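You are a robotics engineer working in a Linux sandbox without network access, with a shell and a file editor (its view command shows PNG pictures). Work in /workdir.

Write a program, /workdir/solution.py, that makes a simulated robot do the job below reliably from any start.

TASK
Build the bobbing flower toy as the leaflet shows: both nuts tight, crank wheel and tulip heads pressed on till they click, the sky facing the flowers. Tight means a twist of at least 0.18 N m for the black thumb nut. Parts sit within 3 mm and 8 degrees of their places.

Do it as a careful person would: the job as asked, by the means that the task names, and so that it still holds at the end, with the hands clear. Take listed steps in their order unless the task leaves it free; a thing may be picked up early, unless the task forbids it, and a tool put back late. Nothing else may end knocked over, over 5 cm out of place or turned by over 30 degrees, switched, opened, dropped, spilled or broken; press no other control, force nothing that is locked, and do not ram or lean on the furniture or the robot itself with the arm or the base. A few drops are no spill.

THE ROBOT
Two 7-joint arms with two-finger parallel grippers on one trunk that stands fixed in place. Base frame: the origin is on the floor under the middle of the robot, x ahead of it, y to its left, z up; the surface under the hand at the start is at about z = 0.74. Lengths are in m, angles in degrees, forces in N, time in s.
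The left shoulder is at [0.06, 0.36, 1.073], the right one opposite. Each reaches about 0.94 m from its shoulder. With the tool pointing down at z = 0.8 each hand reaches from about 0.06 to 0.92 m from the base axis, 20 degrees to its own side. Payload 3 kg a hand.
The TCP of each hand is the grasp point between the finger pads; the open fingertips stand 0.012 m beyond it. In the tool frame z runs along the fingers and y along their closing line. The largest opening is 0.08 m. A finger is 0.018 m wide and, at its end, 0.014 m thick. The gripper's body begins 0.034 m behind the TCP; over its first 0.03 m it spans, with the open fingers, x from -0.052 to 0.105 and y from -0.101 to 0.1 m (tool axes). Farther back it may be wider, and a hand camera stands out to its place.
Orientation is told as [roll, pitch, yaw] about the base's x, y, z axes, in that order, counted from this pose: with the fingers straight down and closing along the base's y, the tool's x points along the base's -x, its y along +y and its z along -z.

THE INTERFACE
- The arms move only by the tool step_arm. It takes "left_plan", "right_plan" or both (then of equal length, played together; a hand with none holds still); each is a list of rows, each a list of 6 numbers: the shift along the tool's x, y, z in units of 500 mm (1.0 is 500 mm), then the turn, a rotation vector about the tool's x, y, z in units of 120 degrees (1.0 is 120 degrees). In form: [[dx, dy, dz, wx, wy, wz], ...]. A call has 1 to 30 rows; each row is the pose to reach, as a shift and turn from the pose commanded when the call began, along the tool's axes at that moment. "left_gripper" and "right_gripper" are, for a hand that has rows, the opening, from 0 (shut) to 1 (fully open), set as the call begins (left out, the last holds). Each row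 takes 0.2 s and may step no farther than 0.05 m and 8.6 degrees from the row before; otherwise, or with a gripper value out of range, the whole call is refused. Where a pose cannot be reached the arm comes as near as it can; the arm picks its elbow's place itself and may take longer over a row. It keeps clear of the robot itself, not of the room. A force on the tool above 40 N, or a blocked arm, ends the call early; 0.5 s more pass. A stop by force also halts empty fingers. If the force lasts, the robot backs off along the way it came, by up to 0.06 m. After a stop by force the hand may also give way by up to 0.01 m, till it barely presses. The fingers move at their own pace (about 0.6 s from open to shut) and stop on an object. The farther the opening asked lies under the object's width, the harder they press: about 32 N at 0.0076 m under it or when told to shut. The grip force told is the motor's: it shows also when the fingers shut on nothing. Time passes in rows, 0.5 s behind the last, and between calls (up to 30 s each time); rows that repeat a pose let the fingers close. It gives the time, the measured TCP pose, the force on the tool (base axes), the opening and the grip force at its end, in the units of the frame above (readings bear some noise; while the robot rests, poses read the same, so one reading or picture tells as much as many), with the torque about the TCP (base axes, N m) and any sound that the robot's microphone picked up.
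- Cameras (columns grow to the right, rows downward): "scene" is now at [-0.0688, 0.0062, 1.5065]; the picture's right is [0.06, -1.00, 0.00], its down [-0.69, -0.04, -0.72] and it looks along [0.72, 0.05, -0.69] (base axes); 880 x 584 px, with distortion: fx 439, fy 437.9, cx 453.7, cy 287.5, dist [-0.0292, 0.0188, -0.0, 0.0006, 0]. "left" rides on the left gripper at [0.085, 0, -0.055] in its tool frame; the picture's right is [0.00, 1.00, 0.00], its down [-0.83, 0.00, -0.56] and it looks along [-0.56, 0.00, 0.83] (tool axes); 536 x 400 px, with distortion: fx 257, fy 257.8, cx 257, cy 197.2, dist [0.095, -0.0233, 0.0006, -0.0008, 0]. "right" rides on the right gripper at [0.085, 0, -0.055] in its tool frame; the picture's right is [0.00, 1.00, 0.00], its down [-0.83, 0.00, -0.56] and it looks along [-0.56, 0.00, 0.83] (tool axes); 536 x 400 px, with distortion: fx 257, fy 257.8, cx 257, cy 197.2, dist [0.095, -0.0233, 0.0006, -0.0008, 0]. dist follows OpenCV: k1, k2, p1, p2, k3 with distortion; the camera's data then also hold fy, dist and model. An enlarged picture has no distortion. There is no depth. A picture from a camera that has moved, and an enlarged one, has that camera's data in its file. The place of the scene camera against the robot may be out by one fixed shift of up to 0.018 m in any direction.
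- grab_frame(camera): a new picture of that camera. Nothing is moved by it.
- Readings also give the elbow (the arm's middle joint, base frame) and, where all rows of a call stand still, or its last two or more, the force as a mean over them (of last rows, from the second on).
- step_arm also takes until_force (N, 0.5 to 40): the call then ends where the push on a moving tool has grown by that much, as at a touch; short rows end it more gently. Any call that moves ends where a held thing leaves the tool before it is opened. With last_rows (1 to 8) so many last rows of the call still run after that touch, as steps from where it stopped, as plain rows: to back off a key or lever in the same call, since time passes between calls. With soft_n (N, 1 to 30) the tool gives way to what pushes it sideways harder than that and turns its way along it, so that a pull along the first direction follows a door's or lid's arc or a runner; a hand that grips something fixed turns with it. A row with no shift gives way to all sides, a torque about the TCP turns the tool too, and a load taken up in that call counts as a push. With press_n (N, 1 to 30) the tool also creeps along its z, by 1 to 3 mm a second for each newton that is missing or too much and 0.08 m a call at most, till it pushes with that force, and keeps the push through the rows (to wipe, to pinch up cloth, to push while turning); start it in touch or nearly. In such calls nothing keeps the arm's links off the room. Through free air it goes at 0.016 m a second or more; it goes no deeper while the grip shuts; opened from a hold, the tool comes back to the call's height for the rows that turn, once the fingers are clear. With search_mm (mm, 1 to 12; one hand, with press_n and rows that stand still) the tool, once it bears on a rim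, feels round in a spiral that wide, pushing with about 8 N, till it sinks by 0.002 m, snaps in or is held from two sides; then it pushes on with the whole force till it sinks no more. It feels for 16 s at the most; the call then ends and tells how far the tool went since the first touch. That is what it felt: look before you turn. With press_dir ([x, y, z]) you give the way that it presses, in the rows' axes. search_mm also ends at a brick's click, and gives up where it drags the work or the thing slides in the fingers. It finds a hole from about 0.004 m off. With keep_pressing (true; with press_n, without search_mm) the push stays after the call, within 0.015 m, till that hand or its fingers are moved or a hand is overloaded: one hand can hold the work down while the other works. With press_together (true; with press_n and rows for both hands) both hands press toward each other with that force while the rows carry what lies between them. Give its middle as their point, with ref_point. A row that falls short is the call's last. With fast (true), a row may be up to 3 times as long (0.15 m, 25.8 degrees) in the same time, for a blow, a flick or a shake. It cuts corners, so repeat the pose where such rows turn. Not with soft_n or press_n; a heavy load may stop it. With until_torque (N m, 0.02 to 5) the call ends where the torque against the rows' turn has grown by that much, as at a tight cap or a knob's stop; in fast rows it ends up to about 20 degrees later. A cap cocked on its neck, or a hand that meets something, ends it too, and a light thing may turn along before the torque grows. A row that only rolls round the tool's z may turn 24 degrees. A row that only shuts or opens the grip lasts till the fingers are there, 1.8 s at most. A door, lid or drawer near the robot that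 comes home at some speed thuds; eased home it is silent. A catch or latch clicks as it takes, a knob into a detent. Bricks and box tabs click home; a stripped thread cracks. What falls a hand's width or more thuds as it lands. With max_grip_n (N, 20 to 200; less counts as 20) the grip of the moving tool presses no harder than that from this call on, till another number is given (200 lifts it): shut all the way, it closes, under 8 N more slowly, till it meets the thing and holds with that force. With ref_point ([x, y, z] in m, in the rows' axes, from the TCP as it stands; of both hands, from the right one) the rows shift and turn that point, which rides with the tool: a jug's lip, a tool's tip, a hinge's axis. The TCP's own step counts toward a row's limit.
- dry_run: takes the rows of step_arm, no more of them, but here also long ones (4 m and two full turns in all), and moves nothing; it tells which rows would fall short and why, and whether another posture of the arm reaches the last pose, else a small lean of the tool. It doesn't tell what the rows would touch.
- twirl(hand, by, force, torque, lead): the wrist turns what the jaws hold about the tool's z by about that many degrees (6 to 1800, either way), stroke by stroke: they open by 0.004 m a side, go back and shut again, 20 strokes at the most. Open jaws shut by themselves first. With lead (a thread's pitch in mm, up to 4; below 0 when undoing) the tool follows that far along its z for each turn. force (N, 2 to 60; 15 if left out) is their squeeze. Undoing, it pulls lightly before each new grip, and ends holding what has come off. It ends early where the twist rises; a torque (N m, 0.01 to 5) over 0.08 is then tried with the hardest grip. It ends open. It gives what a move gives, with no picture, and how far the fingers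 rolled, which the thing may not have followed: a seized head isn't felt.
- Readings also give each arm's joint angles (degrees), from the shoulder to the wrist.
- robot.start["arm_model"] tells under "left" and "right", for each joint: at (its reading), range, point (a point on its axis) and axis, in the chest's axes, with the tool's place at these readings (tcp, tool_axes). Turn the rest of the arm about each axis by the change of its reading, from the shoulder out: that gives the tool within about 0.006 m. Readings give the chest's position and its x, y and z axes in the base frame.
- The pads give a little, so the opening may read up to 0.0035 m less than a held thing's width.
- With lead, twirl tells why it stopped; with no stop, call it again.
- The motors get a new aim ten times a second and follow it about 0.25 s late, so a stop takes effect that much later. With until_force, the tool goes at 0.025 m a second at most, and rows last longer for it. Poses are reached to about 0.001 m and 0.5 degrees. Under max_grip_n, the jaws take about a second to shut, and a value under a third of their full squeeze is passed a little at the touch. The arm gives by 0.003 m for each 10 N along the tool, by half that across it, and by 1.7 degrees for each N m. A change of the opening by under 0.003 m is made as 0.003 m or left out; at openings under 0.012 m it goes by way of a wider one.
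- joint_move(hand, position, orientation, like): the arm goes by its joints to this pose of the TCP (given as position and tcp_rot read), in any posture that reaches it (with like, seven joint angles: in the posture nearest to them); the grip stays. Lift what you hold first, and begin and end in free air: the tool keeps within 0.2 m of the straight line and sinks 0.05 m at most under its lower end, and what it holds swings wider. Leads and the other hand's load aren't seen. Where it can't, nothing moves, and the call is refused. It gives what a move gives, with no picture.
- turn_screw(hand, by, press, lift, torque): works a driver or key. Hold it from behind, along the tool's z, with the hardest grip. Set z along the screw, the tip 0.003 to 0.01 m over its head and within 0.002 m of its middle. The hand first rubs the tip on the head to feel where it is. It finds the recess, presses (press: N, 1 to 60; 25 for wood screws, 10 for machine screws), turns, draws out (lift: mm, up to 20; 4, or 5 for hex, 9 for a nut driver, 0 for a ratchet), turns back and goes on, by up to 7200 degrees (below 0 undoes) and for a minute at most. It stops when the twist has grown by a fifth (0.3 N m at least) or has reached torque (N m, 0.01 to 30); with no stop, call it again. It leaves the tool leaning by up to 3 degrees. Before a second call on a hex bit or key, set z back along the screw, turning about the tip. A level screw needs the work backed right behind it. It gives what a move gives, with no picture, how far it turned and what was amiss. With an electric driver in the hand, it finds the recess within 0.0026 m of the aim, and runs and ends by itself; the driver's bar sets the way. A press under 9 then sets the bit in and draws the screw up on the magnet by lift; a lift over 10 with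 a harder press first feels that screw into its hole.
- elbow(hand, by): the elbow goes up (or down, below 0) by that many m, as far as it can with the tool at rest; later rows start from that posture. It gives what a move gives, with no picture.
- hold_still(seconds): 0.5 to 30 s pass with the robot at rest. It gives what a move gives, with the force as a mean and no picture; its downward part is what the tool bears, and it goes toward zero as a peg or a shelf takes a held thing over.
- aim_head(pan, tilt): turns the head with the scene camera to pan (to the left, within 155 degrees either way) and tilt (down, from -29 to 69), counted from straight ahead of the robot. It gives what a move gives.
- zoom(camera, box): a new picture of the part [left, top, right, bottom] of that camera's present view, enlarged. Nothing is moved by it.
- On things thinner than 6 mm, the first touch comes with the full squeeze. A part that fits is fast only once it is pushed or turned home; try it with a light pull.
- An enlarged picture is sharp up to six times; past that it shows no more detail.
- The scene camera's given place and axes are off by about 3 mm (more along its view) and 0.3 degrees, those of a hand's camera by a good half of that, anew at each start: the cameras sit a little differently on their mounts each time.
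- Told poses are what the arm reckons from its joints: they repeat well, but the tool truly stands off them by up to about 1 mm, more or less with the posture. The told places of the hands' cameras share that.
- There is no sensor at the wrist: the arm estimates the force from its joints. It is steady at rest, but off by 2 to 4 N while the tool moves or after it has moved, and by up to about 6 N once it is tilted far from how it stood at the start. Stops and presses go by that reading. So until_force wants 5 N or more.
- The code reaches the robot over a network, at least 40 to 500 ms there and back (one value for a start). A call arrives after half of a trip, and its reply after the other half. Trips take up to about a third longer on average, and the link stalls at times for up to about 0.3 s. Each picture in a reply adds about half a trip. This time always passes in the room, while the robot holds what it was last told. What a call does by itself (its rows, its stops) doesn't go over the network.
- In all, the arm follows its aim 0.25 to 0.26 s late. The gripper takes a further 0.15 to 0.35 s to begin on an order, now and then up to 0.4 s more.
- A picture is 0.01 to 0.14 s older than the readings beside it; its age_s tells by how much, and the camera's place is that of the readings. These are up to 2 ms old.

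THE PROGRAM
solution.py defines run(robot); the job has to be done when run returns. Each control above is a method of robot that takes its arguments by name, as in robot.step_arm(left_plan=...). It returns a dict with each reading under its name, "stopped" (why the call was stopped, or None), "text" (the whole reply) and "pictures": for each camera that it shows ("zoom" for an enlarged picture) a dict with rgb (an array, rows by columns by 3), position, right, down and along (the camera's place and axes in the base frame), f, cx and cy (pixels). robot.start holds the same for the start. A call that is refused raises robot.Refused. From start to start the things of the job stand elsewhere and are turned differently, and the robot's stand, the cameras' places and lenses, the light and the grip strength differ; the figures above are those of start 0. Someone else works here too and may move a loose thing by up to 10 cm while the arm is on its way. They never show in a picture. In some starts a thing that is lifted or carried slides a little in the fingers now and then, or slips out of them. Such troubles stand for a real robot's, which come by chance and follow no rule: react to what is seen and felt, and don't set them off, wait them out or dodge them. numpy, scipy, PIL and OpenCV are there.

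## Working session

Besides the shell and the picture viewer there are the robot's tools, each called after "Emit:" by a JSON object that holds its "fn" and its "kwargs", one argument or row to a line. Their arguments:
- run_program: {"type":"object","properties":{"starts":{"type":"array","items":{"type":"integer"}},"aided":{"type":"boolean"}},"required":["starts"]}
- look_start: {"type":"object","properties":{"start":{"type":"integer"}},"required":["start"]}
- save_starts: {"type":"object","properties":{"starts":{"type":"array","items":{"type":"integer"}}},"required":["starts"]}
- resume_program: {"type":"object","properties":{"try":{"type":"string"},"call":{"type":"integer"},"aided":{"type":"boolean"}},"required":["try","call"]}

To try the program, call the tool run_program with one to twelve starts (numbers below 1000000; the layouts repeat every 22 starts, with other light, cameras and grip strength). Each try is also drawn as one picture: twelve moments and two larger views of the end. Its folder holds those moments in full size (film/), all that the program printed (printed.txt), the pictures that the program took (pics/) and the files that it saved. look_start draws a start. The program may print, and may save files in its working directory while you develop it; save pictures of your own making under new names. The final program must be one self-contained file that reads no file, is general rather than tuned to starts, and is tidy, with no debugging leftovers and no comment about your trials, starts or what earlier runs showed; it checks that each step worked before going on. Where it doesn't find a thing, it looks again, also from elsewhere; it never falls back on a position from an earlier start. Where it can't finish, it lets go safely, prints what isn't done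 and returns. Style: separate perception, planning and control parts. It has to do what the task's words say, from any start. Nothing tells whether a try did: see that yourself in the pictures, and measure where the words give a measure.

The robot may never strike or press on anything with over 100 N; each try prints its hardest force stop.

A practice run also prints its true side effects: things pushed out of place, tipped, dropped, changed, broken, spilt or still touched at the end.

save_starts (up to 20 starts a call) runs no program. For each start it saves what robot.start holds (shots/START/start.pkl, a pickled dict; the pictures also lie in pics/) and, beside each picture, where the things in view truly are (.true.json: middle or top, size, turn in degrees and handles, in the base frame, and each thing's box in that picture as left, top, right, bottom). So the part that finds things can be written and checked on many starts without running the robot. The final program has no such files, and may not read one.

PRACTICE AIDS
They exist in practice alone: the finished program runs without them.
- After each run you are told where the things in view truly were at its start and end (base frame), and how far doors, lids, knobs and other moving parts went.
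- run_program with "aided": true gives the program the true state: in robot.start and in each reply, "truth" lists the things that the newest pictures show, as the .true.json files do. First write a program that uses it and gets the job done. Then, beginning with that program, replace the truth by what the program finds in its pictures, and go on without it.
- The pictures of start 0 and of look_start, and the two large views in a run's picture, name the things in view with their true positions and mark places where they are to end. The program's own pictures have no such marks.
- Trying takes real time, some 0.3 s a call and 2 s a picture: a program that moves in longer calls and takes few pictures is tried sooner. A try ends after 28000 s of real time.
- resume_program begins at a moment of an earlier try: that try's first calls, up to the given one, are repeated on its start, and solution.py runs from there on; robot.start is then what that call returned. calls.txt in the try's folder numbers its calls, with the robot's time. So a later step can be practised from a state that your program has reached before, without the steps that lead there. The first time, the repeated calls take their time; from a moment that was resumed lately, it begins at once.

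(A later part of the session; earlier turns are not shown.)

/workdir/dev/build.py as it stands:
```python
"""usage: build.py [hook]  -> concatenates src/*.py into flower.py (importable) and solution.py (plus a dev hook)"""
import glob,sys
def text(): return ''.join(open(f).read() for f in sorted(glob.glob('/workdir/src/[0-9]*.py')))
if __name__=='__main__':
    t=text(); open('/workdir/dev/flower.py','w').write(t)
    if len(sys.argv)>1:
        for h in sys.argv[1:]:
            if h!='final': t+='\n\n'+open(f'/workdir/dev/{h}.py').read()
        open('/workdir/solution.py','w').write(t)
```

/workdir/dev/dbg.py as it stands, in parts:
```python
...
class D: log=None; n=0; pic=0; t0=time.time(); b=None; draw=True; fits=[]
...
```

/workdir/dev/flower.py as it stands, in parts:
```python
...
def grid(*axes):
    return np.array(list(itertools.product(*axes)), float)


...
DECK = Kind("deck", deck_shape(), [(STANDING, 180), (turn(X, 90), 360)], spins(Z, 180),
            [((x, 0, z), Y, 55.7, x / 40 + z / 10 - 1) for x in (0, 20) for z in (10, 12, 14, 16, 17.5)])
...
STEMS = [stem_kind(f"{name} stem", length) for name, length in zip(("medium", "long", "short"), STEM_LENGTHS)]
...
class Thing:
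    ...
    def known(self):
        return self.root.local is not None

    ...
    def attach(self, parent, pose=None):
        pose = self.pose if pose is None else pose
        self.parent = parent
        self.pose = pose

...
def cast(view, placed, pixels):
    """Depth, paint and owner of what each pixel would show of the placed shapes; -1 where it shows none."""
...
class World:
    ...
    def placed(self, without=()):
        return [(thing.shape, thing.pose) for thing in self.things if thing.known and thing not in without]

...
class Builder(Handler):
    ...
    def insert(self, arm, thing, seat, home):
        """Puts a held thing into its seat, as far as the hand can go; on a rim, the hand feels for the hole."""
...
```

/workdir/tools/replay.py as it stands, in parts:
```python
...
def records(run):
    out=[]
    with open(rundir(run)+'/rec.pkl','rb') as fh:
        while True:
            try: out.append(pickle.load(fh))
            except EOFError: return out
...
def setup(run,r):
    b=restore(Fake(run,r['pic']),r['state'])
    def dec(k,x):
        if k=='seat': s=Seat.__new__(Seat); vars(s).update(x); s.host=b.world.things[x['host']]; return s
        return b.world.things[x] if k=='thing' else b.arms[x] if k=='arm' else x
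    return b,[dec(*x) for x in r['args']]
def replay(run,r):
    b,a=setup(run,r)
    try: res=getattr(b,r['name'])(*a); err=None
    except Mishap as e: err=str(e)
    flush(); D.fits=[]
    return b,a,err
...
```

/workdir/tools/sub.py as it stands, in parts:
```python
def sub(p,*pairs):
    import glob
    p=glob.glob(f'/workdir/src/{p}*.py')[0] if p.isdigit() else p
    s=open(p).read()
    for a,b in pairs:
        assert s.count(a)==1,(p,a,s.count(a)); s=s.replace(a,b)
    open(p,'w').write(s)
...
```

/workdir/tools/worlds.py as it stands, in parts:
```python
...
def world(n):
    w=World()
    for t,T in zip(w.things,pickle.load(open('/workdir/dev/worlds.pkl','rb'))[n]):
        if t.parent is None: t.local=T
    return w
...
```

```bash
cd /workdir && cat dev/dbg.py dev/full.py dev/t3.py tools/replay.py tools/log.sh tools/brief.sh tools/ov.py tools/sub.py; ls tools dev; ls runs | tail -20; du -sh runs
```

```text
# ---------------- development hooks (not part of the final program)
import pickle,time,os,sys
np.set_printoptions(suppress=True,linewidth=170,precision=2)
class D: log=None; n=0; pic=0; t0=time.time(); b=None; draw=True; fits=[]
def LOG(*a):
    if D.log is None: D.log=open('log.txt','w')
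    D.log.write(f'[{D.n} {time.time()-D.t0:.0f}s] '+' '.join(str(x) for x in a)+'\n'); D.log.flush()
def PS(T): return f"{np.round(at(T)*1000,1)} yaw {swing_and_yaw(T)[1]:.0f} lean {angle_between(T[:3,2],-Z):.0f}>{heading(T[:3,2]):.0f}"
_call=Rig.call
def call(s,tool,**k):
    D.n+=1
    r=_call(s,tool,**k)
    if tool=='zoom': D.pic+=1; return r
    h=k.get('hand') or ('left' if 'left_plan' in k else 'right'); a=s.arms[h]
    LOG(' ',tool,h,len(k.get(h+'_plan',[])),{x:(round(y,3) if isinstance(y,float) else y) for x,y in k.items() if 'plan' not in x and x!='hand'},PS(a.pose),'F',a.force.round(1),'o',round(a.opening*1000,1),('J',a.joints.round().astype(int).tolist()) if len(k.get(h+'_plan',[0]*20))>14 and 'until_force' not in k else '',('STOP '+r['stopped'][:110]) if r.get('stopped') else '',('SOUND '+str(r['sound'])) if r.get('sound') else '')
    extra=[l for l in r['text'].split('\n') if not l.startswith(('left_','right_','time','chest','head ','left joints','right joints'))]
    if 'heard' in r['text'] and not hasattr(D,'keys'): D.keys=1; LOG('KEYS',[(x,r[x]) for x in r if 'heard' in x or 'sound' in x])
    if extra and (tool!='step_arm' or 'heard' in r['text'] or 'out of reach' in r['text']): LOG('     TEXT',' | '.join(extra)[:500])
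    return r
Rig.call=call
_look=Rig.look
def look(s,name,points,slack=.0003):
    v=_look(s,name,points,slack); v.num=D.n; return v
Rig.look=look
_fit=fit
NAMES={id(k.shape):k.name for k in globals().values() if isinstance(k,Kind)}; NAMES.update({id(k.shape):k.name for k in STEMS+TULIPS})
def fit(guesses,views,others=(),reach=.004):
    _fit(guesses,views,others,reach); r=guesses[0].camera_shifts
    LOG('    fit',[getattr(v,'num',0) for v in views],' | '.join(f"{NAMES.get(id(g.shape),'grp')} s{g.support:.2f} n{g.points} d{np.r_[g.change[:3]*1000,np.degrees(g.change[3:])].round(1)}" for g in guesses),{k:(x*1000).round(1).tolist() for k,x in r.items() if norm(x)>.0003})
    for v in views: v.last=getattr(v,'last',{}); v.last.update({id(g.shape):(g.shape,g.pose,v.origin+r[v.name],[(h.shape,h.pose) for h in guesses if h is not g]+list(others)) for g in guesses})
    for v in D.fits:
        if v not in views: draw(v)
    D.fits=list(views)
def draw(v):
    if not D.draw: return
    im=np.clip(v.rgb*1.25,0,255).astype('u1'); o0=v.origin
    for sh,T,d,others in list(v.last.values())[-3:]:
        v.origin=d; o=Outline(v,sh,T,others+v.hands,120); off,st=o.match(v,.001)
        for p,dd,s in zip(o.pixels,off,st):
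            c=(0,255,0) if s>.4 and abs(dd)*np.median(o.depth)/v.focal<.0006 else (255,255,0) if s>.4 else (255,0,255)
            cv2.circle(im,(int(p[0]*16),int(p[1]*16)),14,c,-1,cv2.LINE_AA,4)
    v.origin=o0
    if v.axes[1]@Z>.2: im=np.ascontiguousarray(im[::-1,::-1])
    cv2.putText(im,f'{v.num} {v.name}',(3,14),0,.5,(255,255,0)); os.makedirs('ov',exist_ok=True); cv2.imwrite(f'ov/{v.num:04d}.jpg',im[...,::-1])
def traced(cls,name,show=lambda s,a,r:''):
    f=getattr(cls,name)
    def g(s,*a,**k):
        LOG(name,*[x.kind.name if isinstance(x,Thing) else x.side for x in a if isinstance(x,(Thing,Arm))]); t=time.time()
        try: r=f(s,*a,**k)
        except Mishap as e: LOG('  !!',name,e); raise
        m=show(s,a,r)
        if m: LOG('  ->',name,m,f'{time.time()-t:.1f}s')
        return r
    setattr(cls,name,g)
def GS(g): return 'held' if g is None else f"{g.side} {PS(g.tool)} open {g.opening*1000:.0f} back {(g.back*1000).round(0)} cost {g.cost:.1f} in-part {(at(inverse(g.station.pose)@g.tool)*1000).round(0)}"
traced(Handler,'plan',lambda s,a,r:'\n      pick '+GS(r[0])+'\n      place '+GS(r[1]))
traced(Handler,'grips_on',lambda s,a,r:'\n      pick '+GS(r[0])+'\n      place '+GS(r[1]))
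for n in 'take slide put_down survey calibrate_head withdraw recover carry locate give_room'.split(): traced(Handler,n)
traced(Handler,'eyes_on',lambda s,a,r:r)
for n in 'insert measure check click_on screw steady install straighten'.split(): traced(Builder,n)
_misfit=Seat.misfit
def misfit(s,t):
    r=_misfit(s,t); LOG('  misfit',t.kind.name,f'out {r[0]*1000:.1f} beside {r[1]*1000:.1f} askew {r[2]:.1f}'); return r
Seat.misfit=misfit
def state_of(b):
    w=b.world; ix={id(t):i for i,t in enumerate(w.things)}
    return dict(n=D.n,things=[(t.local,None if t.parent is None else t.parent.side if isinstance(t.parent,Arm) else ix[id(t.parent)],{k:v for k,v in vars(t).items() if k not in('kind','shape','local','parent')}) for t in w.things],
        sensors={k:(vars(s.told),s.error,s.palette.cloth if s.palette else None) for k,s in b.rig.sensors.items()},widths={h:a.load_width for h,a in b.arms.items()},
        readings={k:v for k,v in b.rig.readings.items() if k not in('pictures','truth')},extra={k:v for k,v in vars(b).items() if isinstance(v,(int,float,str,np.ndarray))})
def checkpoint(b,tag):
    pickle.dump(state_of(b),open(f'cp_{tag}.pkl','wb')); LOG('=== checkpoint',tag,'call',D.n)
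def restore(robot,path):
    S=pickle.load(open(path,'rb')) if isinstance(path,str) else path; st=robot.start
    class R: pass
    fake=R(); fake.start=dict(S['readings'],pictures={k:dict(position=v[0]['origin'],right=v[0]['axes'][0],down=v[0]['axes'][1],along=v[0]['axes'][2],f=v[0]['focal'],cx=v[0]['middle'][0],cy=v[0]['middle'][1],rgb=np.zeros((v[0]['size'][1],v[0]['size'][0],3))) for k,v in S['sensors'].items()})
    b=Builder(fake); b.rig.robot=robot; D.n=S['n']; vars(b).update(S['extra'])
    if st and 'left_position' in st: b.rig.readings=st
    if st and 'zoom' in st.get('pictures',{}): D.pic=1
    for k,(_,e,c) in S['sensors'].items(): b.rig.sensors[k].error=e; b.rig.sensors[k].palette=Palette(np.array([c]))
    for t,(T,p,more) in zip(b.world.things,S['things']):
        t.local=T; t.parent=None if p is None else b.arms[p] if isinstance(p,str) else b.world.things[p]; vars(t).update(more)
        if isinstance(p,str): b.arms[p].load=t; b.arms[p].load_width=S['widths'][p]
    for t in b.world.things:
        if t.kind in STEMS and t.parent is not None and t.parent.kind is DECK: t.attach(b.world.base)
    for r in b.world.racks:
        if r.home is None: r.home=r.pose
    return b
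def flush():
    for v in D.fits: draw(v)

def recorded(name):
    f=getattr(Builder,name)
    def g(s,*a):
        ix={id(t):i for i,t in enumerate(s.world.things)}
        def enc(x): return ('thing',ix[id(x)]) if isinstance(x,Thing) else ('arm',x.side) if isinstance(x,Arm) else ('seat',dict(vars(x),host=ix[id(x.host)])) if isinstance(x,Seat) else ('raw',x)
        if D.record:
            with open('rec.pkl','ab') as fh: pickle.dump(dict(name=name,n=D.n,pic=D.pic,args=[enc(x) for x in a],state=state_of(s)),fh)
        return f(s,*a)
    setattr(Builder,name,g)
D.record=True
for n in 'measure sight sight_load check look_over'.split():
    if hasattr(Builder,n): recorded(n)
import traceback
_install=Builder.install
def install(s,thing,seat):
    _install(s,thing,seat); D.done=getattr(D,'done',0)+1; checkpoint(s,f'i{D.done}')
Builder.install=install
_print=print
def print(*a): LOG('PRINT',*a)
def run(robot):
    b=Builder(robot)
    try: left=b.build()
    except Exception: LOG(traceback.format_exc()); left=['CRASH']
    flush(); LOG('END',left); _print(left,D.n,'calls',round(time.time()-D.t0),'s real',b.rig.readings['time'],'s robot')
def run(robot):
    b=restore(robot,'/workdir/runs/039_start0/cp_i17.pkl'); w=b.world
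    S=list(leaflet_steps(w))
    try:
        for k,(t,s) in enumerate(S):
            if 18<=k<=18:
                b.persist(b.install,t,s,tries=2); checkpoint(b,f'i{k}')
        b.park(*b.arms.values())
    except Mishap as e: print('MISHAP',e)
    finally: flush()
"offline replay of recorded perception steps"
import sys,glob,json,os
os.makedirs('/tmp/off',exist_ok=True); os.chdir('/tmp/off')
exec(open('/workdir/dev/flower.py').read()+open('/workdir/dev/dbg.py').read())
D.record=False; VERB=[True]
def LOG(*a):
    if VERB[0]: print(*a)
def rundir(run): return sorted(glob.glob(f'/workdir/runs/*{run}*'))[-1]
def records(run):
    out=[]
    with open(rundir(run)+'/rec.pkl','rb') as fh:
        while True:
            try: out.append(pickle.load(fh))
            except EOFError: return out
class Fake:
    start=None
    class Refused(Exception): pass
    def __init__(s,run,pic): s.files=sorted(glob.glob(rundir(run)+'/pics/*_zoom.png'),key=lambda f:int(os.path.basename(f).split('_')[0])); s.k=pic+int(os.environ.get('OFF',0))
    def zoom(s,camera,box):
        f=s.files[s.k]; s.k+=1; d=json.load(open(f[:-3]+'json')); d['rgb']=cv2.imread(f)[...,::-1].copy()
        return dict(pictures=dict(zoom=d),text='')
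def setup(run,r):
    b=restore(Fake(run,r['pic']),r['state'])
    def dec(k,x):
        if k=='seat': s=Seat.__new__(Seat); vars(s).update(x); s.host=b.world.things[x['host']]; return s
        return b.world.things[x] if k=='thing' else b.arms[x] if k=='arm' else x
    return b,[dec(*x) for x in r['args']]
def replay(run,r):
    b,a=setup(run,r)
    try: res=getattr(b,r['name'])(*a); err=None
    except Mishap as e: err=str(e)
    flush(); D.fits=[]
    return b,a,err
def show(ns,cols=3,scale=.8):
    sys.path.insert(0,'/workdir/tools'); from mont import mont; from PIL import Image
    mont([Image.open(f'/tmp/off/ov/{n:04d}.jpg').convert('RGB') for n in ns if os.path.exists(f'/tmp/off/ov/{n:04d}.jpg')],'/workdir/pics/a.png',cols,scale)
if __name__=='__main__':
    run=sys.argv[1]; R=records(run); lo,hi=int(sys.argv[2]),int(sys.argv[3]); os.system('rm -f /tmp/off/ov/*')
    for r in R:
        if lo<=r['n']<=hi: print('##',r['n'],r['name']); print('   =>',replay(run,r)[2])
    show(range(lo,hi+6),*(map(eval,sys.argv[4:6])))
#!/bin/bash
# log.sh run from to [grep-v pattern]
f=$(ls -d /workdir/runs/*$1* | tail -1)/log.txt
awk -v a=${2:-0} -v b=${3:-99999} '/^\[/{n=substr($1,2)+0} n>=a && n<=b' $f | grep -v -E "${4:-^$}" | sed -e 's/step_arm //' -e "s/; the commanded.*//" -e 's/stopped in row [0-9]* ([a-z ]*): //' -e 's/the force on the tool changed by as much as was asked/touch/' -e "s/'//g" -e 's/  */ /g' -e 's/ [0-9]*s\]/]/' -e 's/press_dir: \[[^]]*\]//' | cut -c1-${W:-200}
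#!/bin/bash
# brief.sh run from to : only the eventful lines
W=${W:-190} /workdir/tools/log.sh $1 ${2:-0} ${3:-99999} '^\[[0-9]* [0-9]*s\]   step_arm [a-z]* [0-9]* \{\}[^S]*$|fit \[[0-9, ]*\] [a-z ]* s(0\.[7-9]|1\.)[^|]*$|fit \[[0-9, ]*\] [a-z]* stem s[^|]*$|\] eyes_on|measure|approach|_gripper: [01]\.[0-9]*[1-9]|_gripper.: (1\.0|0\.[0-9]*[1-9])|until_force.: 8[^S]*$|\] plan |-> plan|withdraw|\] take|\] check|\] insert'
"usage: ov.py run cols scale n1 n2 a-b ..."
import sys,glob,os; sys.path.insert(0,'/workdir/tools')
from mont import mont
run=sorted(glob.glob(f'/workdir/runs/*{sys.argv[1]}*'))[-1]; fs=sorted(glob.glob(run+'/ov/*.jpg')); sel=[]
for a in sys.argv[4:]:
    lo,hi=(map(int,a.split('-')) if '-' in a else (int(a),int(a))); sel+=[f for f in fs if lo<=int(os.path.basename(f)[:4])<=hi]
from PIL import Image
ims=[Image.open(f).convert('RGB') for f in (sel or fs)]; ims=[i.resize((536,int(i.size[1]*536/i.size[0]))) if i.size[0]>600 and len(ims)>2 else i for i in ims]
mont(ims,'/workdir/pics/a.png',int(sys.argv[2]),float(sys.argv[3])); print(run,len(ims))
def sub(p,*pairs):
    import glob
    p=glob.glob(f'/workdir/src/{p}*.py')[0] if p.isdigit() else p
    s=open(p).read()
    for a,b in pairs:
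        assert s.count(a)==1,(p,a,s.count(a)); s=s.replace(a,b)
    open(p,'w').write(s)
def between(p,a,b,new):
    import glob
    p=glob.glob(f'/workdir/src/{p}*.py')[0] if p.isdigit() else p
    s=open(p).read(); assert s.count(a)==1,(a,s.count(a)); i=s.index(a); j=s.index(b,i) if b else len(s)
    open(p,'w').write(s[:i]+new+s[j:])
dev:
W.pkl
__pycache__
build.py
dbg.py
flower.py
full.py
labels.pkl
lib0.py
models0.py
s1.py
s2.py
survey.py
t1.py
t2.py
t3.py
t4.py
worlds.pkl

tools:
ba.py
brief.sh
cp.py
data.py
dry.py
grid.py
label.py
log.sh
mont.py
ov.py
replay.py
shots.py
sky.py
sub.py
top.py
worlds.py
026_start0
027_start0
028_start0
029_start0
030_start0
031_start0
032_start0
033_start0
034_start0
035_start0
036_start0
037_start0
038_start0
039_start0
040_start0
041_start0
042_start201
042_start202
042_start203
042_start204
1.8G	runs
```

```bash
cd /workdir && python dev/build.py dbg full >/dev/null; W=220 tools/log.sh 042_start201 325 385 | head -120
```

```text
[325] left 6 {} [ 782.2 235.9 1086.5] yaw -105 lean 9>73 F [-0.7 -1.1 0.8] o 77.7 
[325] -> eyes_on [right, left] 5.0s
[325] measure right long stem
[327] fit [326, 327] long stem s0.96 n208 d[-0.4 -0.1 0.1 -0. 0.9 0. ] {left: [0.2, 1.9, 0.8]}
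[327] fit [326, 327] grp s0.80 n209 d[ 0.4 0.5 -0. -0.1 -0. -0. ] {left: [0.6, -0.2, -0.6]}
[327] fit [326, 327] long stem s0.97 n211 d[-0.4 -0. 0.5 -0. 0. -0.1] | grp s0.84 n205 d[-0.1 0.1 0.1 -0. 0. -0. ] {left: [0.5, 0.0, -0.3]}
[328] right 4 {until_force: 8} [726.3 22.3 991.1] yaw -3 lean 16>-4 F [ 1.7 -0.6 -0.9] o 7.4 
[328] insert right long stem
[329] right 30 {until_force: 7} [725.9 23.2 949.2] yaw -3 lean 16>-4 F [ 0.5 -0.6 2.1] o 7.4 
[330] right 2 {until_force: 7} [725.8 23.2 949.1] yaw -3 lean 16>-4 F [ 0.3 -0.7 3.4] o 7.4 
[330] withdraw right base
[331] right 1 {right_gripper: 0.371} [725.8 22.9 946.9] yaw -3 lean 15>-4 F [0. 0.1 0.4] o 29.4 
[332] right 10 {} [711. 24. 999.8] yaw -3 lean 15>-4 F [ 2. -0.7 -0.1] o 29.4 
[332] check long stem
[334] fit [333, 334] grp s0.86 n235 d[-0.3 -0.4 0. 0. -0. -0. ] {left: [0.6, 0.5, -0.2], right: [-0.5, -0.4, 0.1]}
[334] fit [333, 334] long stem s0.94 n159 d[-0.2 0.3 4.9 -2.1 0.3 0. ] {left: [0.5, -0.1, -0.1], right: [-0.8, -0.1, -2.7]}
[334] fit [333, 334] long stem s0.99 n170 d[-0.1 0. 1.6 -2.1 0.3 0. ] {left: [0.5, 0.3, -0.7], right: [-0.5, -0.4, -0.2]}
[334] fit [333, 334] short stem s0.97 n101 d[-0.3 0.4 1.5 -0.7 -0.5 0. ] {left: [-0.4, -0.2, 0.7], right: [-0.1, -0.1, -1.6]}
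[334] fit [333, 334] short stem s0.97 n105 d[-0.9 0.2 -2.5 -0.5 -0.5 0. ] {left: [-0.7, -1.1, 1.9], right: [0.4, 0.2, -0.4]}
[334] fit [333, 334] medium stem s0.98 n154 d[-0.2 0. 0. -1. 0.2 0. ] {left: [0.2, 0.1, -0.2], right: [-0.3, -0.2, 0.2]}
[334] fit [333, 334] medium stem s0.92 n163 d[-0.6 -0. -3.8 -0.7 0.3 0. ] {left: [-0.2, -0.9, 0.6], right: [0.2, 0.3, 1.5]}
[334] fit [333, 334] long stem s0.99 n169 d[0. 0.2 0.5 0. 0. 0.3] {left: [0.4, 0.1, -0.4], right: [-0.4, -0.2, 0.3]}
[334] fit [333, 334] long stem s0.97 n174 d[ 0. 0.4 -5.5 0. 0. 0.5] {left: [0.3, -0.2, 0.2], right: [-0.3, -0.0, 1.2]}
[334] misfit long stem out 0.1 beside 1.7 askew 2.1
[335] left 22 {left_gripper: 1.0} [ 399.7 549.5 1028.9] yaw -25 lean 0>-25 F [0.1 0.9 2.1] o 77.7 (J, [-17, -26, -12, 151, -6, 54, -49]) 
[336] left 4 {} [ 400.8 550.2 1000.7] yaw -25 lean 0>-172 F [1.1 0.3 0.4] o 77.7 
[336] === checkpoint i10 call 336
[336] install leaf pair
[336] misfit leaf pair out -136.0 beside 238.8 askew 1.5
[336] plan leaf pair
[336] -> plan 
 pick right [ 625.3 -248.7 754. ] yaw 117 lean 0>57 open 40 back [-0. -0. 55.] cost 0.0 in-part [ 0. 0. 14.]
 place right [723.4 -28.6 896.5] yaw 116 lean 1>-140 open 40 back [ 1. 1. 55.] cost 0.6 in-part [ 0. 0. 14.] 3.7s
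[336] take leaf pair
[337] right 20 {right_gripper: 0.497} [ 629.9 -233.8 999.8] yaw 111 lean 1>-7 F [0.1 0.4 0.2] o 39.4 (J, [38, 11, -26, 117, 6, 52, -103]) 
[338] right 12 {} [ 624.2 -248.7 808.8] yaw 117 lean 0>144 F [0.9 0.2 0.6] o 39.4 
[339] fit [339] leaf pair s1.00 n129 d[-2.1 0.4 0.3 0.1 0. -0.5] {}
[340] right 1 {} [ 623.4 -248.6 798.2] yaw 117 lean 0>144 F [0.1 0.3 1.2] o 39.4 
[341] right 7 {until_force: 8} [ 623.3 -248.2 754.4] yaw 117 lean 0>144 F [1.6 0. 0.4] o 39.4 
[342] fit [342] leaf pair s0.83 n92 d[ 0.2 -0.3 0.3 0. -0. -0.1] {}
[343] right 1 {right_gripper: 0.0} [ 623.2 -248.2 754.5] yaw 117 lean 0>27 F [ 1.9 -0.2 0.7] o 17.2 
[344] right 3 {} [ 623.1 -248.3 769.8] yaw 117 lean 0>27 F [ 2.1 -0.6 -0.1] o 17.2 
[344] carry
[345] right 22 {} [725.4 -28.2 972. ] yaw 116 lean 1>-137 F [ 1.3 -0.6 -0.7] o 17.2 (J, [39, 44, -18, 70, 13, 69, -96]) 
[346] fit [346] leaf pair s0.74 n82 d[-0.6 -0.4 0.9 -0.1 4.2 1. ] {}
[346] fit [346] leaf pair s0.81 n86 d[-2.7 -0.2 2.8 0.1 2.2 0.2] {}
[347] right 6 {until_force: 8} [724. -28.6 940.1] yaw 118 lean 4>125 F [0.4 0.5 0.1] o 17.2 
[347] eyes_on right
[348] left 18 {left_gripper: 1.0} [ 494.9 87.5 1024. ] yaw -16 lean 16>-15 F [0. 0.7 0.6] o 77.7 (J, [1, -10, 32, 141, 1, 32, 16]) 
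[349] left 8 {} [505.8 30.2 995.6] yaw -15 lean 18>-15 F [-0.9 0.5 2. ] o 77.7 
[349] -> eyes_on [right, left] 4.6s
[349] measure right leaf pair
[351] fit [350, 351] leaf pair s0.68 n163 d[-0.6 0.4 0.4 0.7 -3.5 -1.2] {left: [-2.3, 2.3, -0.5]}
[351] fit [350, 351] leaf pair s0.72 n166 d[-2.7 0.3 2.5 0.7 -3.7 -1.1] {left: [-2.7, 4.1, -2.6]}
[351] fit [350, 351] leaf pair s0.21 n179 d[ 0.8 0.2 -1. 0. -1.1 -1.5] {left: [0.1, -0.9, 1.2]}
[351] fit [350, 351] leaf pair s0.28 n260 d[-1. -0.1 -0.4 -0.1 2.2 -0.2] {left: [0.1, -0.4, -0.4]}
[351] fit [350, 351] leaf pair s0.24 n209 d[-1.6 0.2 -2.3 0.7 5.1 -0.9] {}
[351] fit [350, 351] leaf pair s0.71 n168 d[-2.8 0.5 2.6 1. 1.2 -1.4] {left: [-2.8, 4.1, -2.6]}
[351] fit [350, 351] leaf pair s0.26 n183 d[ 0.9 -0.3 1.2 -0.7 7.8 -0.6] {left: [-1.5, -3.5, -2.4]}
[351] fit [350, 351] leaf pair s0.42 n154 d[ -1.6 0.2 0.2 0.3 -19.1 -1.4] {left: [-0.5, 2.4, 5.7]}
[351] fit [350, 351] leaf pair s0.20 n213 d[ 2.1 -0.6 1.1 0. 3.4 0.2] {left: [-0.1, -1.6, 0.1]}
[351] fit [350, 351] leaf pair s0.38 n165 d[ 0.1 0.2 -1.3 -0.1 10. -1.8] {left: [0.2, -1.0, 1.1]}
[351] fit [350, 351] leaf pair s0.71 n168 d[-2.8 0.5 2.6 1. 1.2 -1.4] {left: [-2.8, 4.1, -2.6]}
[351] fit [350, 351] leaf pair s0.69 n168 d[ -2.6 0.4 2.4 0.8 -18.6 -1.3] {left: [-2.8, 4.1, -2.4]}
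[351] fit [350, 351] leaf pair s0.18 n129 d[-3. -0. -1.8 -0.2 -6.4 -0.1] {left: [1.0, 1.4, 2.8]}
[351] fit [350, 351] short stem s1.00 n189 d[-1. 0.4 0.9 -1.9 -0.1 0. ] {left: [-0.2, -0.4, -0.2]}
[351] fit [350, 351] short stem s1.00 n188 d[-1.2 0.4 -3.7 -1.4 -0.2 0. ] {left: [0.3, -0.3, 0.9]}
[351] fit [350, 351] leaf pair s0.67 n164 d[-0.5 0.2 0.4 0.6 -0.1 -0.4] | short stem s1.00 n189 d[-0.3 0.8 -0.1 0.1 0.4 0. ] {left: [-0.5, 0.4, -0.4]}
[352] right 5 {until_force: 8} [726.4 -29.4 934.5] yaw 116 lean 4>-180 F [1.5 0.3 0. ] o 17.2 
[352] measure right leaf pair
[354] fit [353, 354] leaf pair s0.62 n170 d[-0.7 -0.1 0.7 -0.4 0.6 0.4] {left: [-2.3, -0.4, -2.0]}
[354] fit [353, 354] leaf pair s0.67 n174 d[-2.1 -0.3 2. -1. -0.7 0.3] {left: [-1.6, 0.8, -3.5]}
[354] fit [353, 354] leaf pair s0.23 n222 d[ 0.6 -0.1 -0. -0.1 -1.4 0.6] {left: [0.3, 1.1, -0.3]}
[354] fit [353, 354] leaf pair s0.18 n199 d[ 0.4 0.2 -0.6 0.5 0.6 -0.1] {left: [-0.4, -0.9, 1.1]}
[354] fit [353, 354] leaf pair s0.21 n216 d[-3.4 -0.3 -1.3 0.2 5.1 1.2] {left: [-0.3, -0.6, -0.8]}
[354] fit [353, 354] leaf pair s0.73 n171 d[-1.5 -0. 3.5 0.1 -0.1 0.3] {left: [-3.6, 3.9, -2.5]}
[354] fit [353, 354] leaf pair s0.23 n174 d[ 5.2 -0. 1.1 -0.3 4.9 0.3] {left: [-0.2, 1.0, -1.2]}
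[354] fit [353, 354] leaf pair s0.39 n164 d[ -2.5 0.3 -1. 0.1 -20.8 -0.9] {left: [-0.6, 3.0, 7.5]}
[354] fit [353, 354] leaf pair s0.15 n205 d[ 1.1 -0.5 1.9 0.4 0.4 0.6] {left: [0.6, -0.3, 0.3]}
[354] fit [353, 354] leaf pair s0.26 n149 d[ 1. -0.1 -0.3 -0.3 1.7 0.2] {left: [-0.1, -1.5, 0.5]}
[354] fit [353, 354] leaf pair s0.66 n173 d[-2. -0.4 1.9 -1. 4.3 0.5] {left: [-1.5, 0.7, -3.4]}
[354] fit [353, 354] leaf pair s0.73 n171 d[ -1.7 -0.1 1.7 -0.1 -15.1 0.2] {left: [-3.2, 3.9, -2.8]}
[354] fit [353, 354] leaf pair s0.13 n151 d[ 1.4 0.2 0.9 -0.1 -15.3 -0.6] {left: [-0.1, -0.3, -1.2]}
[354] fit [353, 354] short stem s1.00 n202 d[ 0.4 0.9 -0.3 -1.8 -0.1 0. ] {left: [0.4, 0.6, 0.0]}
[354] fit [353, 354] short stem s1.00 n201 d[ 0.2 0.7 -4.9 -1.6 -0.1 0. ] {left: [0.8, 0.8, 1.2]}
[354] fit [353, 354] leaf pair s0.63 n172 d[-0.4 -0.1 0.3 -0.3 -0.2 0.3] | short stem s1.00 n203 d[ 0.6 -0.7 -2. 0.1 0.4 0. ] {left: [-0.0, 0.4, -0.3]}
[355] right 4 {until_force: 8} [727.6 -32.3 933.4] yaw 117 lean 3>169 F [ 1.5 -0.8 1.1] o 17.2 
[355] insert right leaf pair
[356] right 30 {until_force: 7} [728.2 -32.7 929.2] yaw 117 lean 3>169 F [ 0.1 -0.1 1.9] o 17.2 STOP touch
[356] !! insert the leaf pair doesnt go in
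[356] !! install the leaf pair doesnt go in
[356] PRINT Trouble: the leaf pair doesnt go in.
[356] recover
[357] right 14 {until_force: 15} [729. -32.5 971.2] yaw 117 lean 3>169 F [ 0.7 0. -1.2] o 17.2 
[357] survey
[358] left 18 {left_gripper: 1.0} [ 411.9 492.1 1024.9] yaw -24 lean 2>-10 F [-0.1 -0.7 0.2] o 77.7 (J, [-13, -28, -8, 155, -4, 52, -42]) 
[359] left 7 {} [ 400.5 550.1 1000.1] yaw -25 lean 0>-115 F [-1.3 0.1 0.2] o 77.7 
[360] right 19 {} [ 462.4 -451.2 1001.2] yaw 42 lean 1>169 F [ 0.4 0.2 -0.4] o 17.2 (J, [26, -22, -39, 148, -17, 52, -42]) 
[361] right 9 {} [ 400.5 -550.1 1000.1] yaw 25 lean 0>-20 F [ 0.8 -0.1 -0.5] o 17.2 
[362] joint_move right 0 {position: [0.4, -0.55, 1.0], orientation: [0.0, 0.0, 25.0], like: [-22, -25, -8, 152, -4, 53, -51]} [ 400.3 -550.1 1000.3] yaw 25 lean 0>-155 F [0. 0.2 0.8] o 17.2 (J, [-18, -22, -11, 153, -6, 4
[363] fit [363] grp s0.87 n122 d[ 2.5 0.6 -0.2 0.1 -0.1 0.4] {}
[363] fit [363] leaflet s0.86 n63 d[-0.2 -0. 0.2 0. 0. -0. ] {}
[363] fit [363] grp s0.97 n86 d[-0.1 -0. 0.1 -0. 0. 0. ] {}
[363] fit [363] grp s1.00 n172 d[ 0.1 0. -0.1 -0. -0. -0. ] {}
[363] fit [363] grp s0.77 n128 d[-0.1 -0.1 0.2 -0.1 0.1 -0.1] {}
[363] fit [363] grp s1.00 n186 d[ 3.6 -0.2 -0. 0. 0.1 0.4] {}
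[363] fit [363] red tulip s1.00 n28 d[-0. 0.1 -0.1 -0. -0. -1.9] {}
[363] fit [363] yellow tulip s0.96 n28 d[-0.6 -0.1 -0.1 -0. -0. 5.2] {}
[363] fit [363] purple tulip s0.91 n32 d[-0.3 0.2 -0. -0. -0. -1.3] {}
[363] fit [363] leaf pair s0.95 n42 d[0. 0.1 0. 0. 0. 0.1] {}
[363] fit [363] leaf pair s0.95 n42 d[ 0. -0.1 -0. 0. 0. -0.1] {}
[363] install leaf pair
[363] misfit leaf pair out 104.0 beside 614.5 askew 88.1
[363] plan leaf pair
[363] -> plan 
 pick held
 place right [728.7 -32.5 884.6] yaw 117 lean 3>168 open 39 back [ 3. -1. 55.] cost 1.0 in-part [ 2. -0. 17.] 0.1s
[363] carry
[364] right 19 {} [ 669.2 -132.2 1002.3] yaw 99 lean 2>161 F [ 0.4 -0.3 -0.3] o 17.2 (J, [11, 22, 11, 98, -3, 61, -77]) 
[365] right 9 {} [731.8 -31.6 970.9] yaw 117 lean 3>174 F [ 0.4 0.7 -0.9] o 17.2 
```

```bash
cd /workdir && cat tools/label.py | head -50; cat tools/mont.py; grep -h "PRINT" runs/042_start20*/log.txt | cut -c1-150
```

```text
import sys; sys.path.insert(0,'/workdir/tools')
from data import *
import pickle
W=pickle.load(open('/workdir/dev/W.pkl','rb')); rows=[]
for n in W:
    V,TR,mt=views(n); w=World(); poses,org=W[n]
    for th,T in zip(w.things,poses):
        if th.parent is None: th.pose=T
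    for x in V[:4]: x.origin=org
    for v in V:
        if v.tag=='fingers': continue
        H,Wd=v.rgb.shape[:2]; s=3; px=grid(np.arange(0,H,s),np.arange(0,Wd,s))[:,::-1]; sh=(len(range(0,H,s)),len(range(0,Wd,s)))
        d,p,o=cast(v,w.placed()+v.hands,px)
        tb=v.on_level(px,.74); bare=(o<0)&(tb[:,0]>.54)&(tb[:,0]<.93)&(np.abs(tb[:,1])<.55)
        lab=np.where(o>=0,o*16+p,np.where(bare,1000*16,-1)).reshape(sh).astype(np.float32)
        r=1+2*int(max(1,round(.0018*v.focal/np.median(d[o>=0])/s))) if (o>=0).any() else 3
        k=np.ones((r,r),'u1'); ok=((cv2.erode(lab,k)==cv2.dilate(lab,k))&(lab>=0)).ravel()
        rgb=v.rgb[::s,::s].reshape(-1,3); lab=lab.ravel().astype(int)
        for L in np.unique(lab[ok]):
            i=np.flatnonzero(ok&(lab==L)); i=np.random.permutation(i)[:60]; own=L//16
            name='table' if own==1000 else w.things[own].kind.name if own<len(w.things) else 'finger'
            rows.append((n,v.camera,name,L%16,rgb[i],v.palette.cloth))
pickle.dump(rows,open('/workdir/dev/labels.pkl','wb'))
import sys
from PIL import Image
def mont(fs,out,cols=2,scale=1.0,crop=None,rot=False):
    ims=[Image.open(f).convert('RGB') if isinstance(f,str) else f for f in fs]
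    if crop: ims=[im.crop(crop) for im in ims]
    if rot: ims=[im.rotate(180) for im in ims]
    ims=[im.resize((int(im.size[0]*scale),int(im.size[1]*scale)),Image.LANCZOS) for im in ims]
    w=max(i.size[0] for i in ims);h=max(i.size[1] for i in ims)
    W=Image.new('RGB',(cols*w,((len(ims)+cols-1)//cols)*h))
    for i,im in enumerate(ims): W.paste(im,((i%cols)*w,(i//cols)*h))
    W.save(out)
if __name__=='__main__':
    mont(sys.argv[4:],sys.argv[1],int(sys.argv[2]),float(sys.argv[3]))
[230 571s] PRINT Trouble: the left hand fell short of its goal.
[356 812s] PRINT Trouble: the leaf pair doesn't go in.
[380 881s] PRINT Trouble: the leaf pair doesn't go in.
[400 943s] PRINT Trouble: the leaf pair doesn't go in.
[423 1010s] PRINT Trouble: the leaf pair doesn't go in.
[439 1064s] PRINT Trouble: the leaf pair doesn't go in.
[569 1331s] PRINT Trouble: the yellow tulip has slid in the fingers.
[664 1534s] PRINT Trouble: no hand can bring the toadstool to its place.
[667 1547s] PRINT Trouble: no hand can bring the toadstool to its place.
[668 1549s] PRINT Trouble: no hand can bring the toadstool to its place.
[669 1550s] PRINT Trouble: no hand can bring the toadstool to its place.
[670 1552s] PRINT Trouble: no hand can bring the toadstool to its place.
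[671 1554s] PRINT Trouble: no hand can bring the toadstool to its place.
[672 1556s] PRINT Trouble: no hand can bring the toadstool to its place.
[673 1558s] PRINT Trouble: no hand can bring the toadstool to its place.
[674 1559s] PRINT Trouble: no hand can bring the toadstool to its place.
[675 1561s] PRINT Trouble: no hand can bring the toadstool to its place.
[676 1563s] PRINT Trouble: no hand can bring the toadstool to its place.
[72 109s] PRINT Trouble: the wall doesn't sit right.
[244 582s] PRINT Trouble: the crank wheel isn't where it was.
[362 780s] PRINT Trouble: the left hand fell short of its goal.
[385 820s] PRINT Trouble: the leaf pair doesn't sit right.
[464 935s] PRINT Trouble: the leaf pair doesn't sit right.
[488 966s] PRINT Trouble: the leaf pair has slid in the fingers.
[622 1197s] PRINT Trouble: the fingers didn't get round the long stem.
[683 1313s] PRINT Trouble: no hand can bring the toadstool to its place.
[686 1324s] PRINT Trouble: no hand can bring the toadstool to its place.
[687 1326s] PRINT Trouble: no hand can bring the toadstool to its place.
[688 1328s] PRINT Trouble: no hand can bring the toadstool to its place.
[689 1329s] PRINT Trouble: no hand can bring the toadstool to its place.
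[690 1331s] PRINT Trouble: no hand can bring the toadstool to its place.
[691 1332s] PRINT Trouble: no hand can bring the toadstool to its place.
[692 1334s] PRINT Trouble: no hand can bring the toadstool to its place.
[693 1336s] PRINT Trouble: no hand can bring the toadstool to its place.
[694 1337s] PRINT Trouble: no hand can bring the toadstool to its place.
[695 1339s] PRINT Trouble: no hand can bring the toadstool to its place.
[445 916s] PRINT Trouble: the yellow tulip has slid in the fingers.
[460 957s] PRINT Trouble: the yellow tulip has slid in the fingers.
[549 1132s] PRINT Trouble: the right hand met something on its way.
[553 1142s] PRINT Trouble: no hand can bring the toadstool to its place.
[554 1144s] PRINT Trouble: no hand can bring the toadstool to its place.
[555 1146s] PRINT Trouble: no hand can bring the toadstool to its place.
[556 1148s] PRINT Trouble: no hand can bring the toadstool to its place.
[557 1150s] PRINT Trouble: no hand can bring the toadstool to its place.
[558 1152s] PRINT Trouble: no hand can bring the toadstool to its place.
[559 1154s] PRINT Trouble: no hand can bring the toadstool to its place.
[560 1156s] PRINT Trouble: no hand can bring the toadstool to its place.
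[561 1157s] PRINT Trouble: no hand can bring the toadstool to its place.
[562 1159s] PRINT Trouble: no hand can bring the toadstool to its place.
[24 39s] PRINT Trouble: the wall slipped out of the fingers.
[27 45s] PRINT Trouble: no hand can bring the wall to its place.
[28 47s] PRINT Trouble: no hand can bring the wall to its place.
[29 49s] PRINT Trouble: no hand can bring the wall to its place.
[30 51s] PRINT Trouble: no hand can bring the wall to its place.
[31 53s] PRINT Trouble: no hand can bring the wall to its place.
[32 55s] PRINT Trouble: no hand can bring the wall to its place.
[33 57s] PRINT Trouble: no hand can bring the wall to its place.
```

```bash
cd /workdir && python tools/replay.py 042_start201 345 354 3 1.0 | cut -c1-170 | head -30; ls /tmp/off/ov
```

```text
## 345 sight_load
    fit [346] leaf pair s0.74 n82 d[-0.6 -0.4  0.9 -0.1  4.2  1. ] {}
    fit [346] leaf pair s0.81 n86 d[-2.7 -0.2  2.8  0.1  2.2  0.2] {}
   => None
## 349 measure
measure right leaf pair
    fit [350, 351] leaf pair s0.68 n163 d[-0.6  0.4  0.4  0.7 -3.5 -1.2] {'left': [-2.3, 2.3, -0.5]}
    fit [350, 351] leaf pair s0.72 n166 d[-2.7  0.3  2.5  0.7 -3.7 -1.1] {'left': [-2.7, 4.1, -2.6]}
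    fit [350, 351] leaf pair s0.21 n179 d[ 0.8  0.2 -1.   0.  -1.1 -1.5] {'left': [0.1, -0.9, 1.2]}
    fit [350, 351] leaf pair s0.28 n260 d[-1.  -0.1 -0.4 -0.1  2.2 -0.2] {'left': [0.1, -0.4, -0.4]}
    fit [350, 351] leaf pair s0.24 n209 d[-1.6  0.2 -2.3  0.7  5.1 -0.9] {}
    fit [350, 351] leaf pair s0.71 n168 d[-2.8  0.5  2.6  1.   1.2 -1.4] {'left': [-2.8, 4.1, -2.6]}
    fit [350, 351] leaf pair s0.26 n183 d[ 0.9 -0.3  1.2 -0.7  7.8 -0.6] {'left': [-1.5, -3.5, -2.4]}
    fit [350, 351] leaf pair s0.42 n154 d[ -1.6   0.2   0.2   0.3 -19.1  -1.4] {'left': [-0.5, 2.4, 5.7]}
    fit [350, 351] leaf pair s0.20 n213 d[ 2.1 -0.6  1.1  0.   3.4  0.2] {'left': [-0.1, -1.6, 0.1]}
    fit [350, 351] leaf pair s0.38 n165 d[ 0.1  0.2 -1.3 -0.1 10.  -1.8] {'left': [0.2, -1.0, 1.1]}
    fit [350, 351] leaf pair s0.71 n168 d[-2.8  0.5  2.6  1.   1.2 -1.4] {'left': [-2.8, 4.1, -2.6]}
    fit [350, 351] leaf pair s0.69 n168 d[ -2.6   0.4   2.4   0.8 -18.6  -1.3] {'left': [-2.8, 4.1, -2.4]}
    fit [350, 351] leaf pair s0.18 n129 d[-3.  -0.  -1.8 -0.2 -6.4 -0.1] {'left': [1.0, 1.4, 2.8]}
    fit [350, 351] short stem s1.00 n189 d[-1.   0.4  0.9 -1.9 -0.1  0. ] {'left': [-0.2, -0.4, -0.2]}
    fit [350, 351] short stem s1.00 n188 d[-1.2  0.4 -3.7 -1.4 -0.2  0. ] {'left': [0.3, -0.3, 0.9]}
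    fit [350, 351] leaf pair s0.67 n164 d[-0.5  0.2  0.4  0.6 -0.1 -0.4] | short stem s1.00 n189 d[-0.3  0.8 -0.1  0.1  0.4  0. ] {'left': [-0.5, 0.4, -0.4]}
   => None
## 352 measure
measure right leaf pair
    fit [353, 354] leaf pair s0.62 n170 d[-0.7 -0.1  0.7 -0.4  0.6  0.4] {'left': [-2.3, -0.4, -2.0]}
    fit [353, 354] leaf pair s0.67 n174 d[-2.1 -0.3  2.  -1.  -0.7  0.3] {'left': [-1.6, 0.8, -3.5]}
    fit [353, 354] leaf pair s0.23 n222 d[ 0.6 -0.1 -0.  -0.1 -1.4  0.6] {'left': [0.3, 1.1, -0.3]}
    fit [353, 354] leaf pair s0.18 n199 d[ 0.4  0.2 -0.6  0.5  0.6 -0.1] {'left': [-0.4, -0.9, 1.1]}
    fit [353, 354] leaf pair s0.21 n216 d[-3.4 -0.3 -1.3  0.2  5.1  1.2] {'left': [-0.3, -0.6, -0.8]}
0346.jpg
0350.jpg
0351.jpg
0353.jpg
0354.jpg
```

View /workdir/pics/a.png

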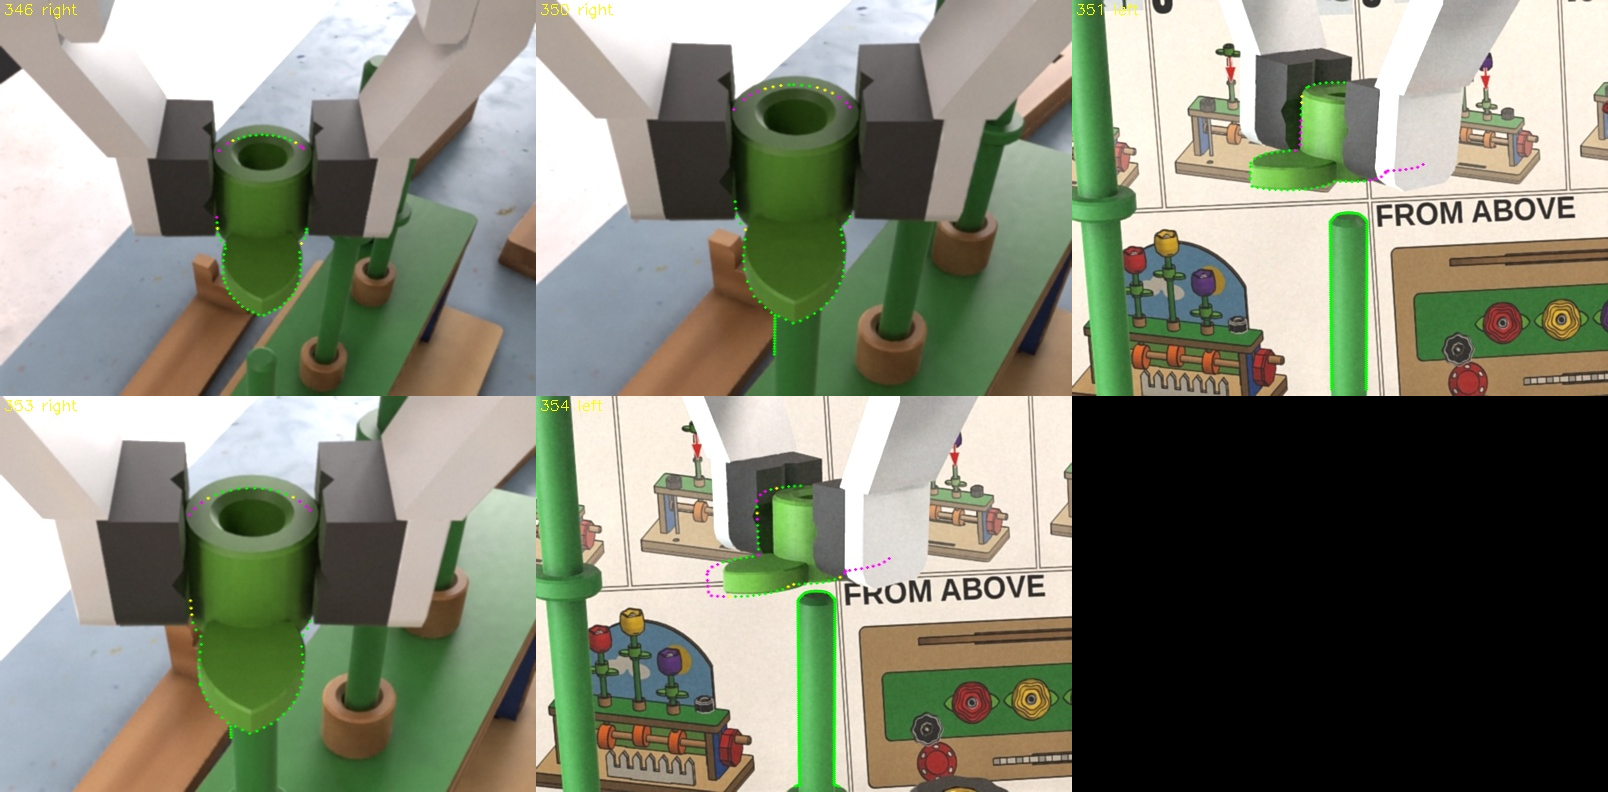

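```bash
cd /workdir && cat > tools/colours.py <<'EOF'
"collects colour samples per paint from recorded runs -> dev/labels2.pkl"
import sys; sys.path.insert(0,'/workdir/tools'); sys.argv=sys.argv[:1]+sys.argv[1:]
exec(open('/workdir/tools/replay.py').read().split("if __name__")[0])
VERB[0]=False; D.draw=False
_P=Palette; cache={}
class Palette(_P):
    def __new__(c,s):
        k=tuple(np.round(s[0],1))
        if k not in cache: cache[k]=_P(s)
        return cache[k]
rows=[]
for run in sys.argv[2:]:
    R=records(run); seen=set()
    for r in R:
        if r['name'] not in('sight_load','measure','sight'): continue
        b,a=setup(run,r); 
        thing=a[0].load if r['name']!='sight' else a[0]; arm=a[0] if r['name']!='sight' else a[1]
        key=(id(run),b.world.things.index(thing),r['name'])
        if key in seen: continue
        seen.add(key)
        V=[]; lk=b.rig.look
        def look(*x,**k): v=lk(*x,**k); V.append(v); return v
        b.rig.look=look
        try: getattr(b,r['name'])(*a)
        except Mishap: continue
        w=b.world; known=[t for t in w.things if t.known]
        for v in V:
            H,Wd=v.rgb.shape[:2]; s=4; px=grid(np.arange(0,H,s),np.arange(0,Wd,s))[:,::-1]; sh=(len(range(0,H,s)),len(range(0,Wd,s)))
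            d,p,o=cast(v,w.placed()+v.hands,px)
            rays=v.rays(px); tb=v.origin+rays*((.74-v.origin[2])/np.minimum(rays[:,2],-1e-3))[:,None]
            bare=(o<0)&(tb[:,0]>.54)&(tb[:,0]<.93)&(np.abs(tb[:,1])<.55)
            lab=np.where(o>=0,o*16+p,np.where(bare,1000*16,-1)).reshape(sh).astype(np.float32)
            rgb=v.rgb[::s,::s].reshape(-1,3)
            for L in np.unique(lab):
                if L<0: continue
                L=int(L); own=L//16; m=(lab==L)
                mine=own<len(known) and known[own] is thing
                er=.0006 if mine else .003
                z=np.median(d[m.ravel()]) if own!=1000 else .3
                k=1+2*int(max(1,round(er*v.focal/z/s)))
                i=np.flatnonzero(cv2.erode(m.astype('u1'),np.ones((k,k),'u1')).ravel())
                if not len(i): continue
                i=np.random.permutation(i)[:300 if mine else 40]
                name='table' if own==1000 else known[own].kind.name if own<len(known) else 'finger'
                rows.append((run,v.name,name,L%16,rgb[i],v.palette.cloth,mine))
pickle.dump(rows,open(sys.argv[1],'wb'))
EOF
(python tools/colours.py /workdir/dev/lab_a.pkl 042_start201 042_start204 039_start0 & python tools/colours.py /workdir/dev/lab_b.pkl 042_start202 042_start203; wait) 2>&1 | tail -5; ls -la dev/lab_*
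```

```text
    b,a=setup(run,r);
        ~~~~~^^^^^^^
  File "<string>", line 23, in setup
  File "<string>", line 2386, in restore
AttributeError: 'Arm' object has no attribute 'kind'ls: cannot access 'dev/lab_*': No such file or directory
```

```bash
cd /workdir && python - <<'EOF'
import sys; sys.path.insert(0,'tools')
from sub import *
sub('/workdir/dev/dbg.py',("""    for t in b.world.things:
        if t.kind in STEMS and t.parent is not None and t.parent.kind is DECK: t.attach(b.world.base)
""",""))
EOF
export OMP_NUM_THREADS=1; time (python tools/colours.py /workdir/dev/lab_a.pkl 042_start201 042_start204 039_start0 & python tools/colours.py /workdir/dev/lab_b.pkl 042_start202 042_start203; wait) 2>&1 | tail -5; ls -la dev/lab_*
```

```text
  File "<string>", line 2398, in g
  File "<string>", line 2351, in g
  File "<string>", line 2049, in measure
  File "<string>", line 2020, in scope
AttributeError: 'Seat' object has no attribute 'watch'
-rw-r--r-- 1 agent agent 1259381 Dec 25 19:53 dev/lab_b.pkl
real	0m44.939s
user	1m8.700s
sys	0m1.356s
```

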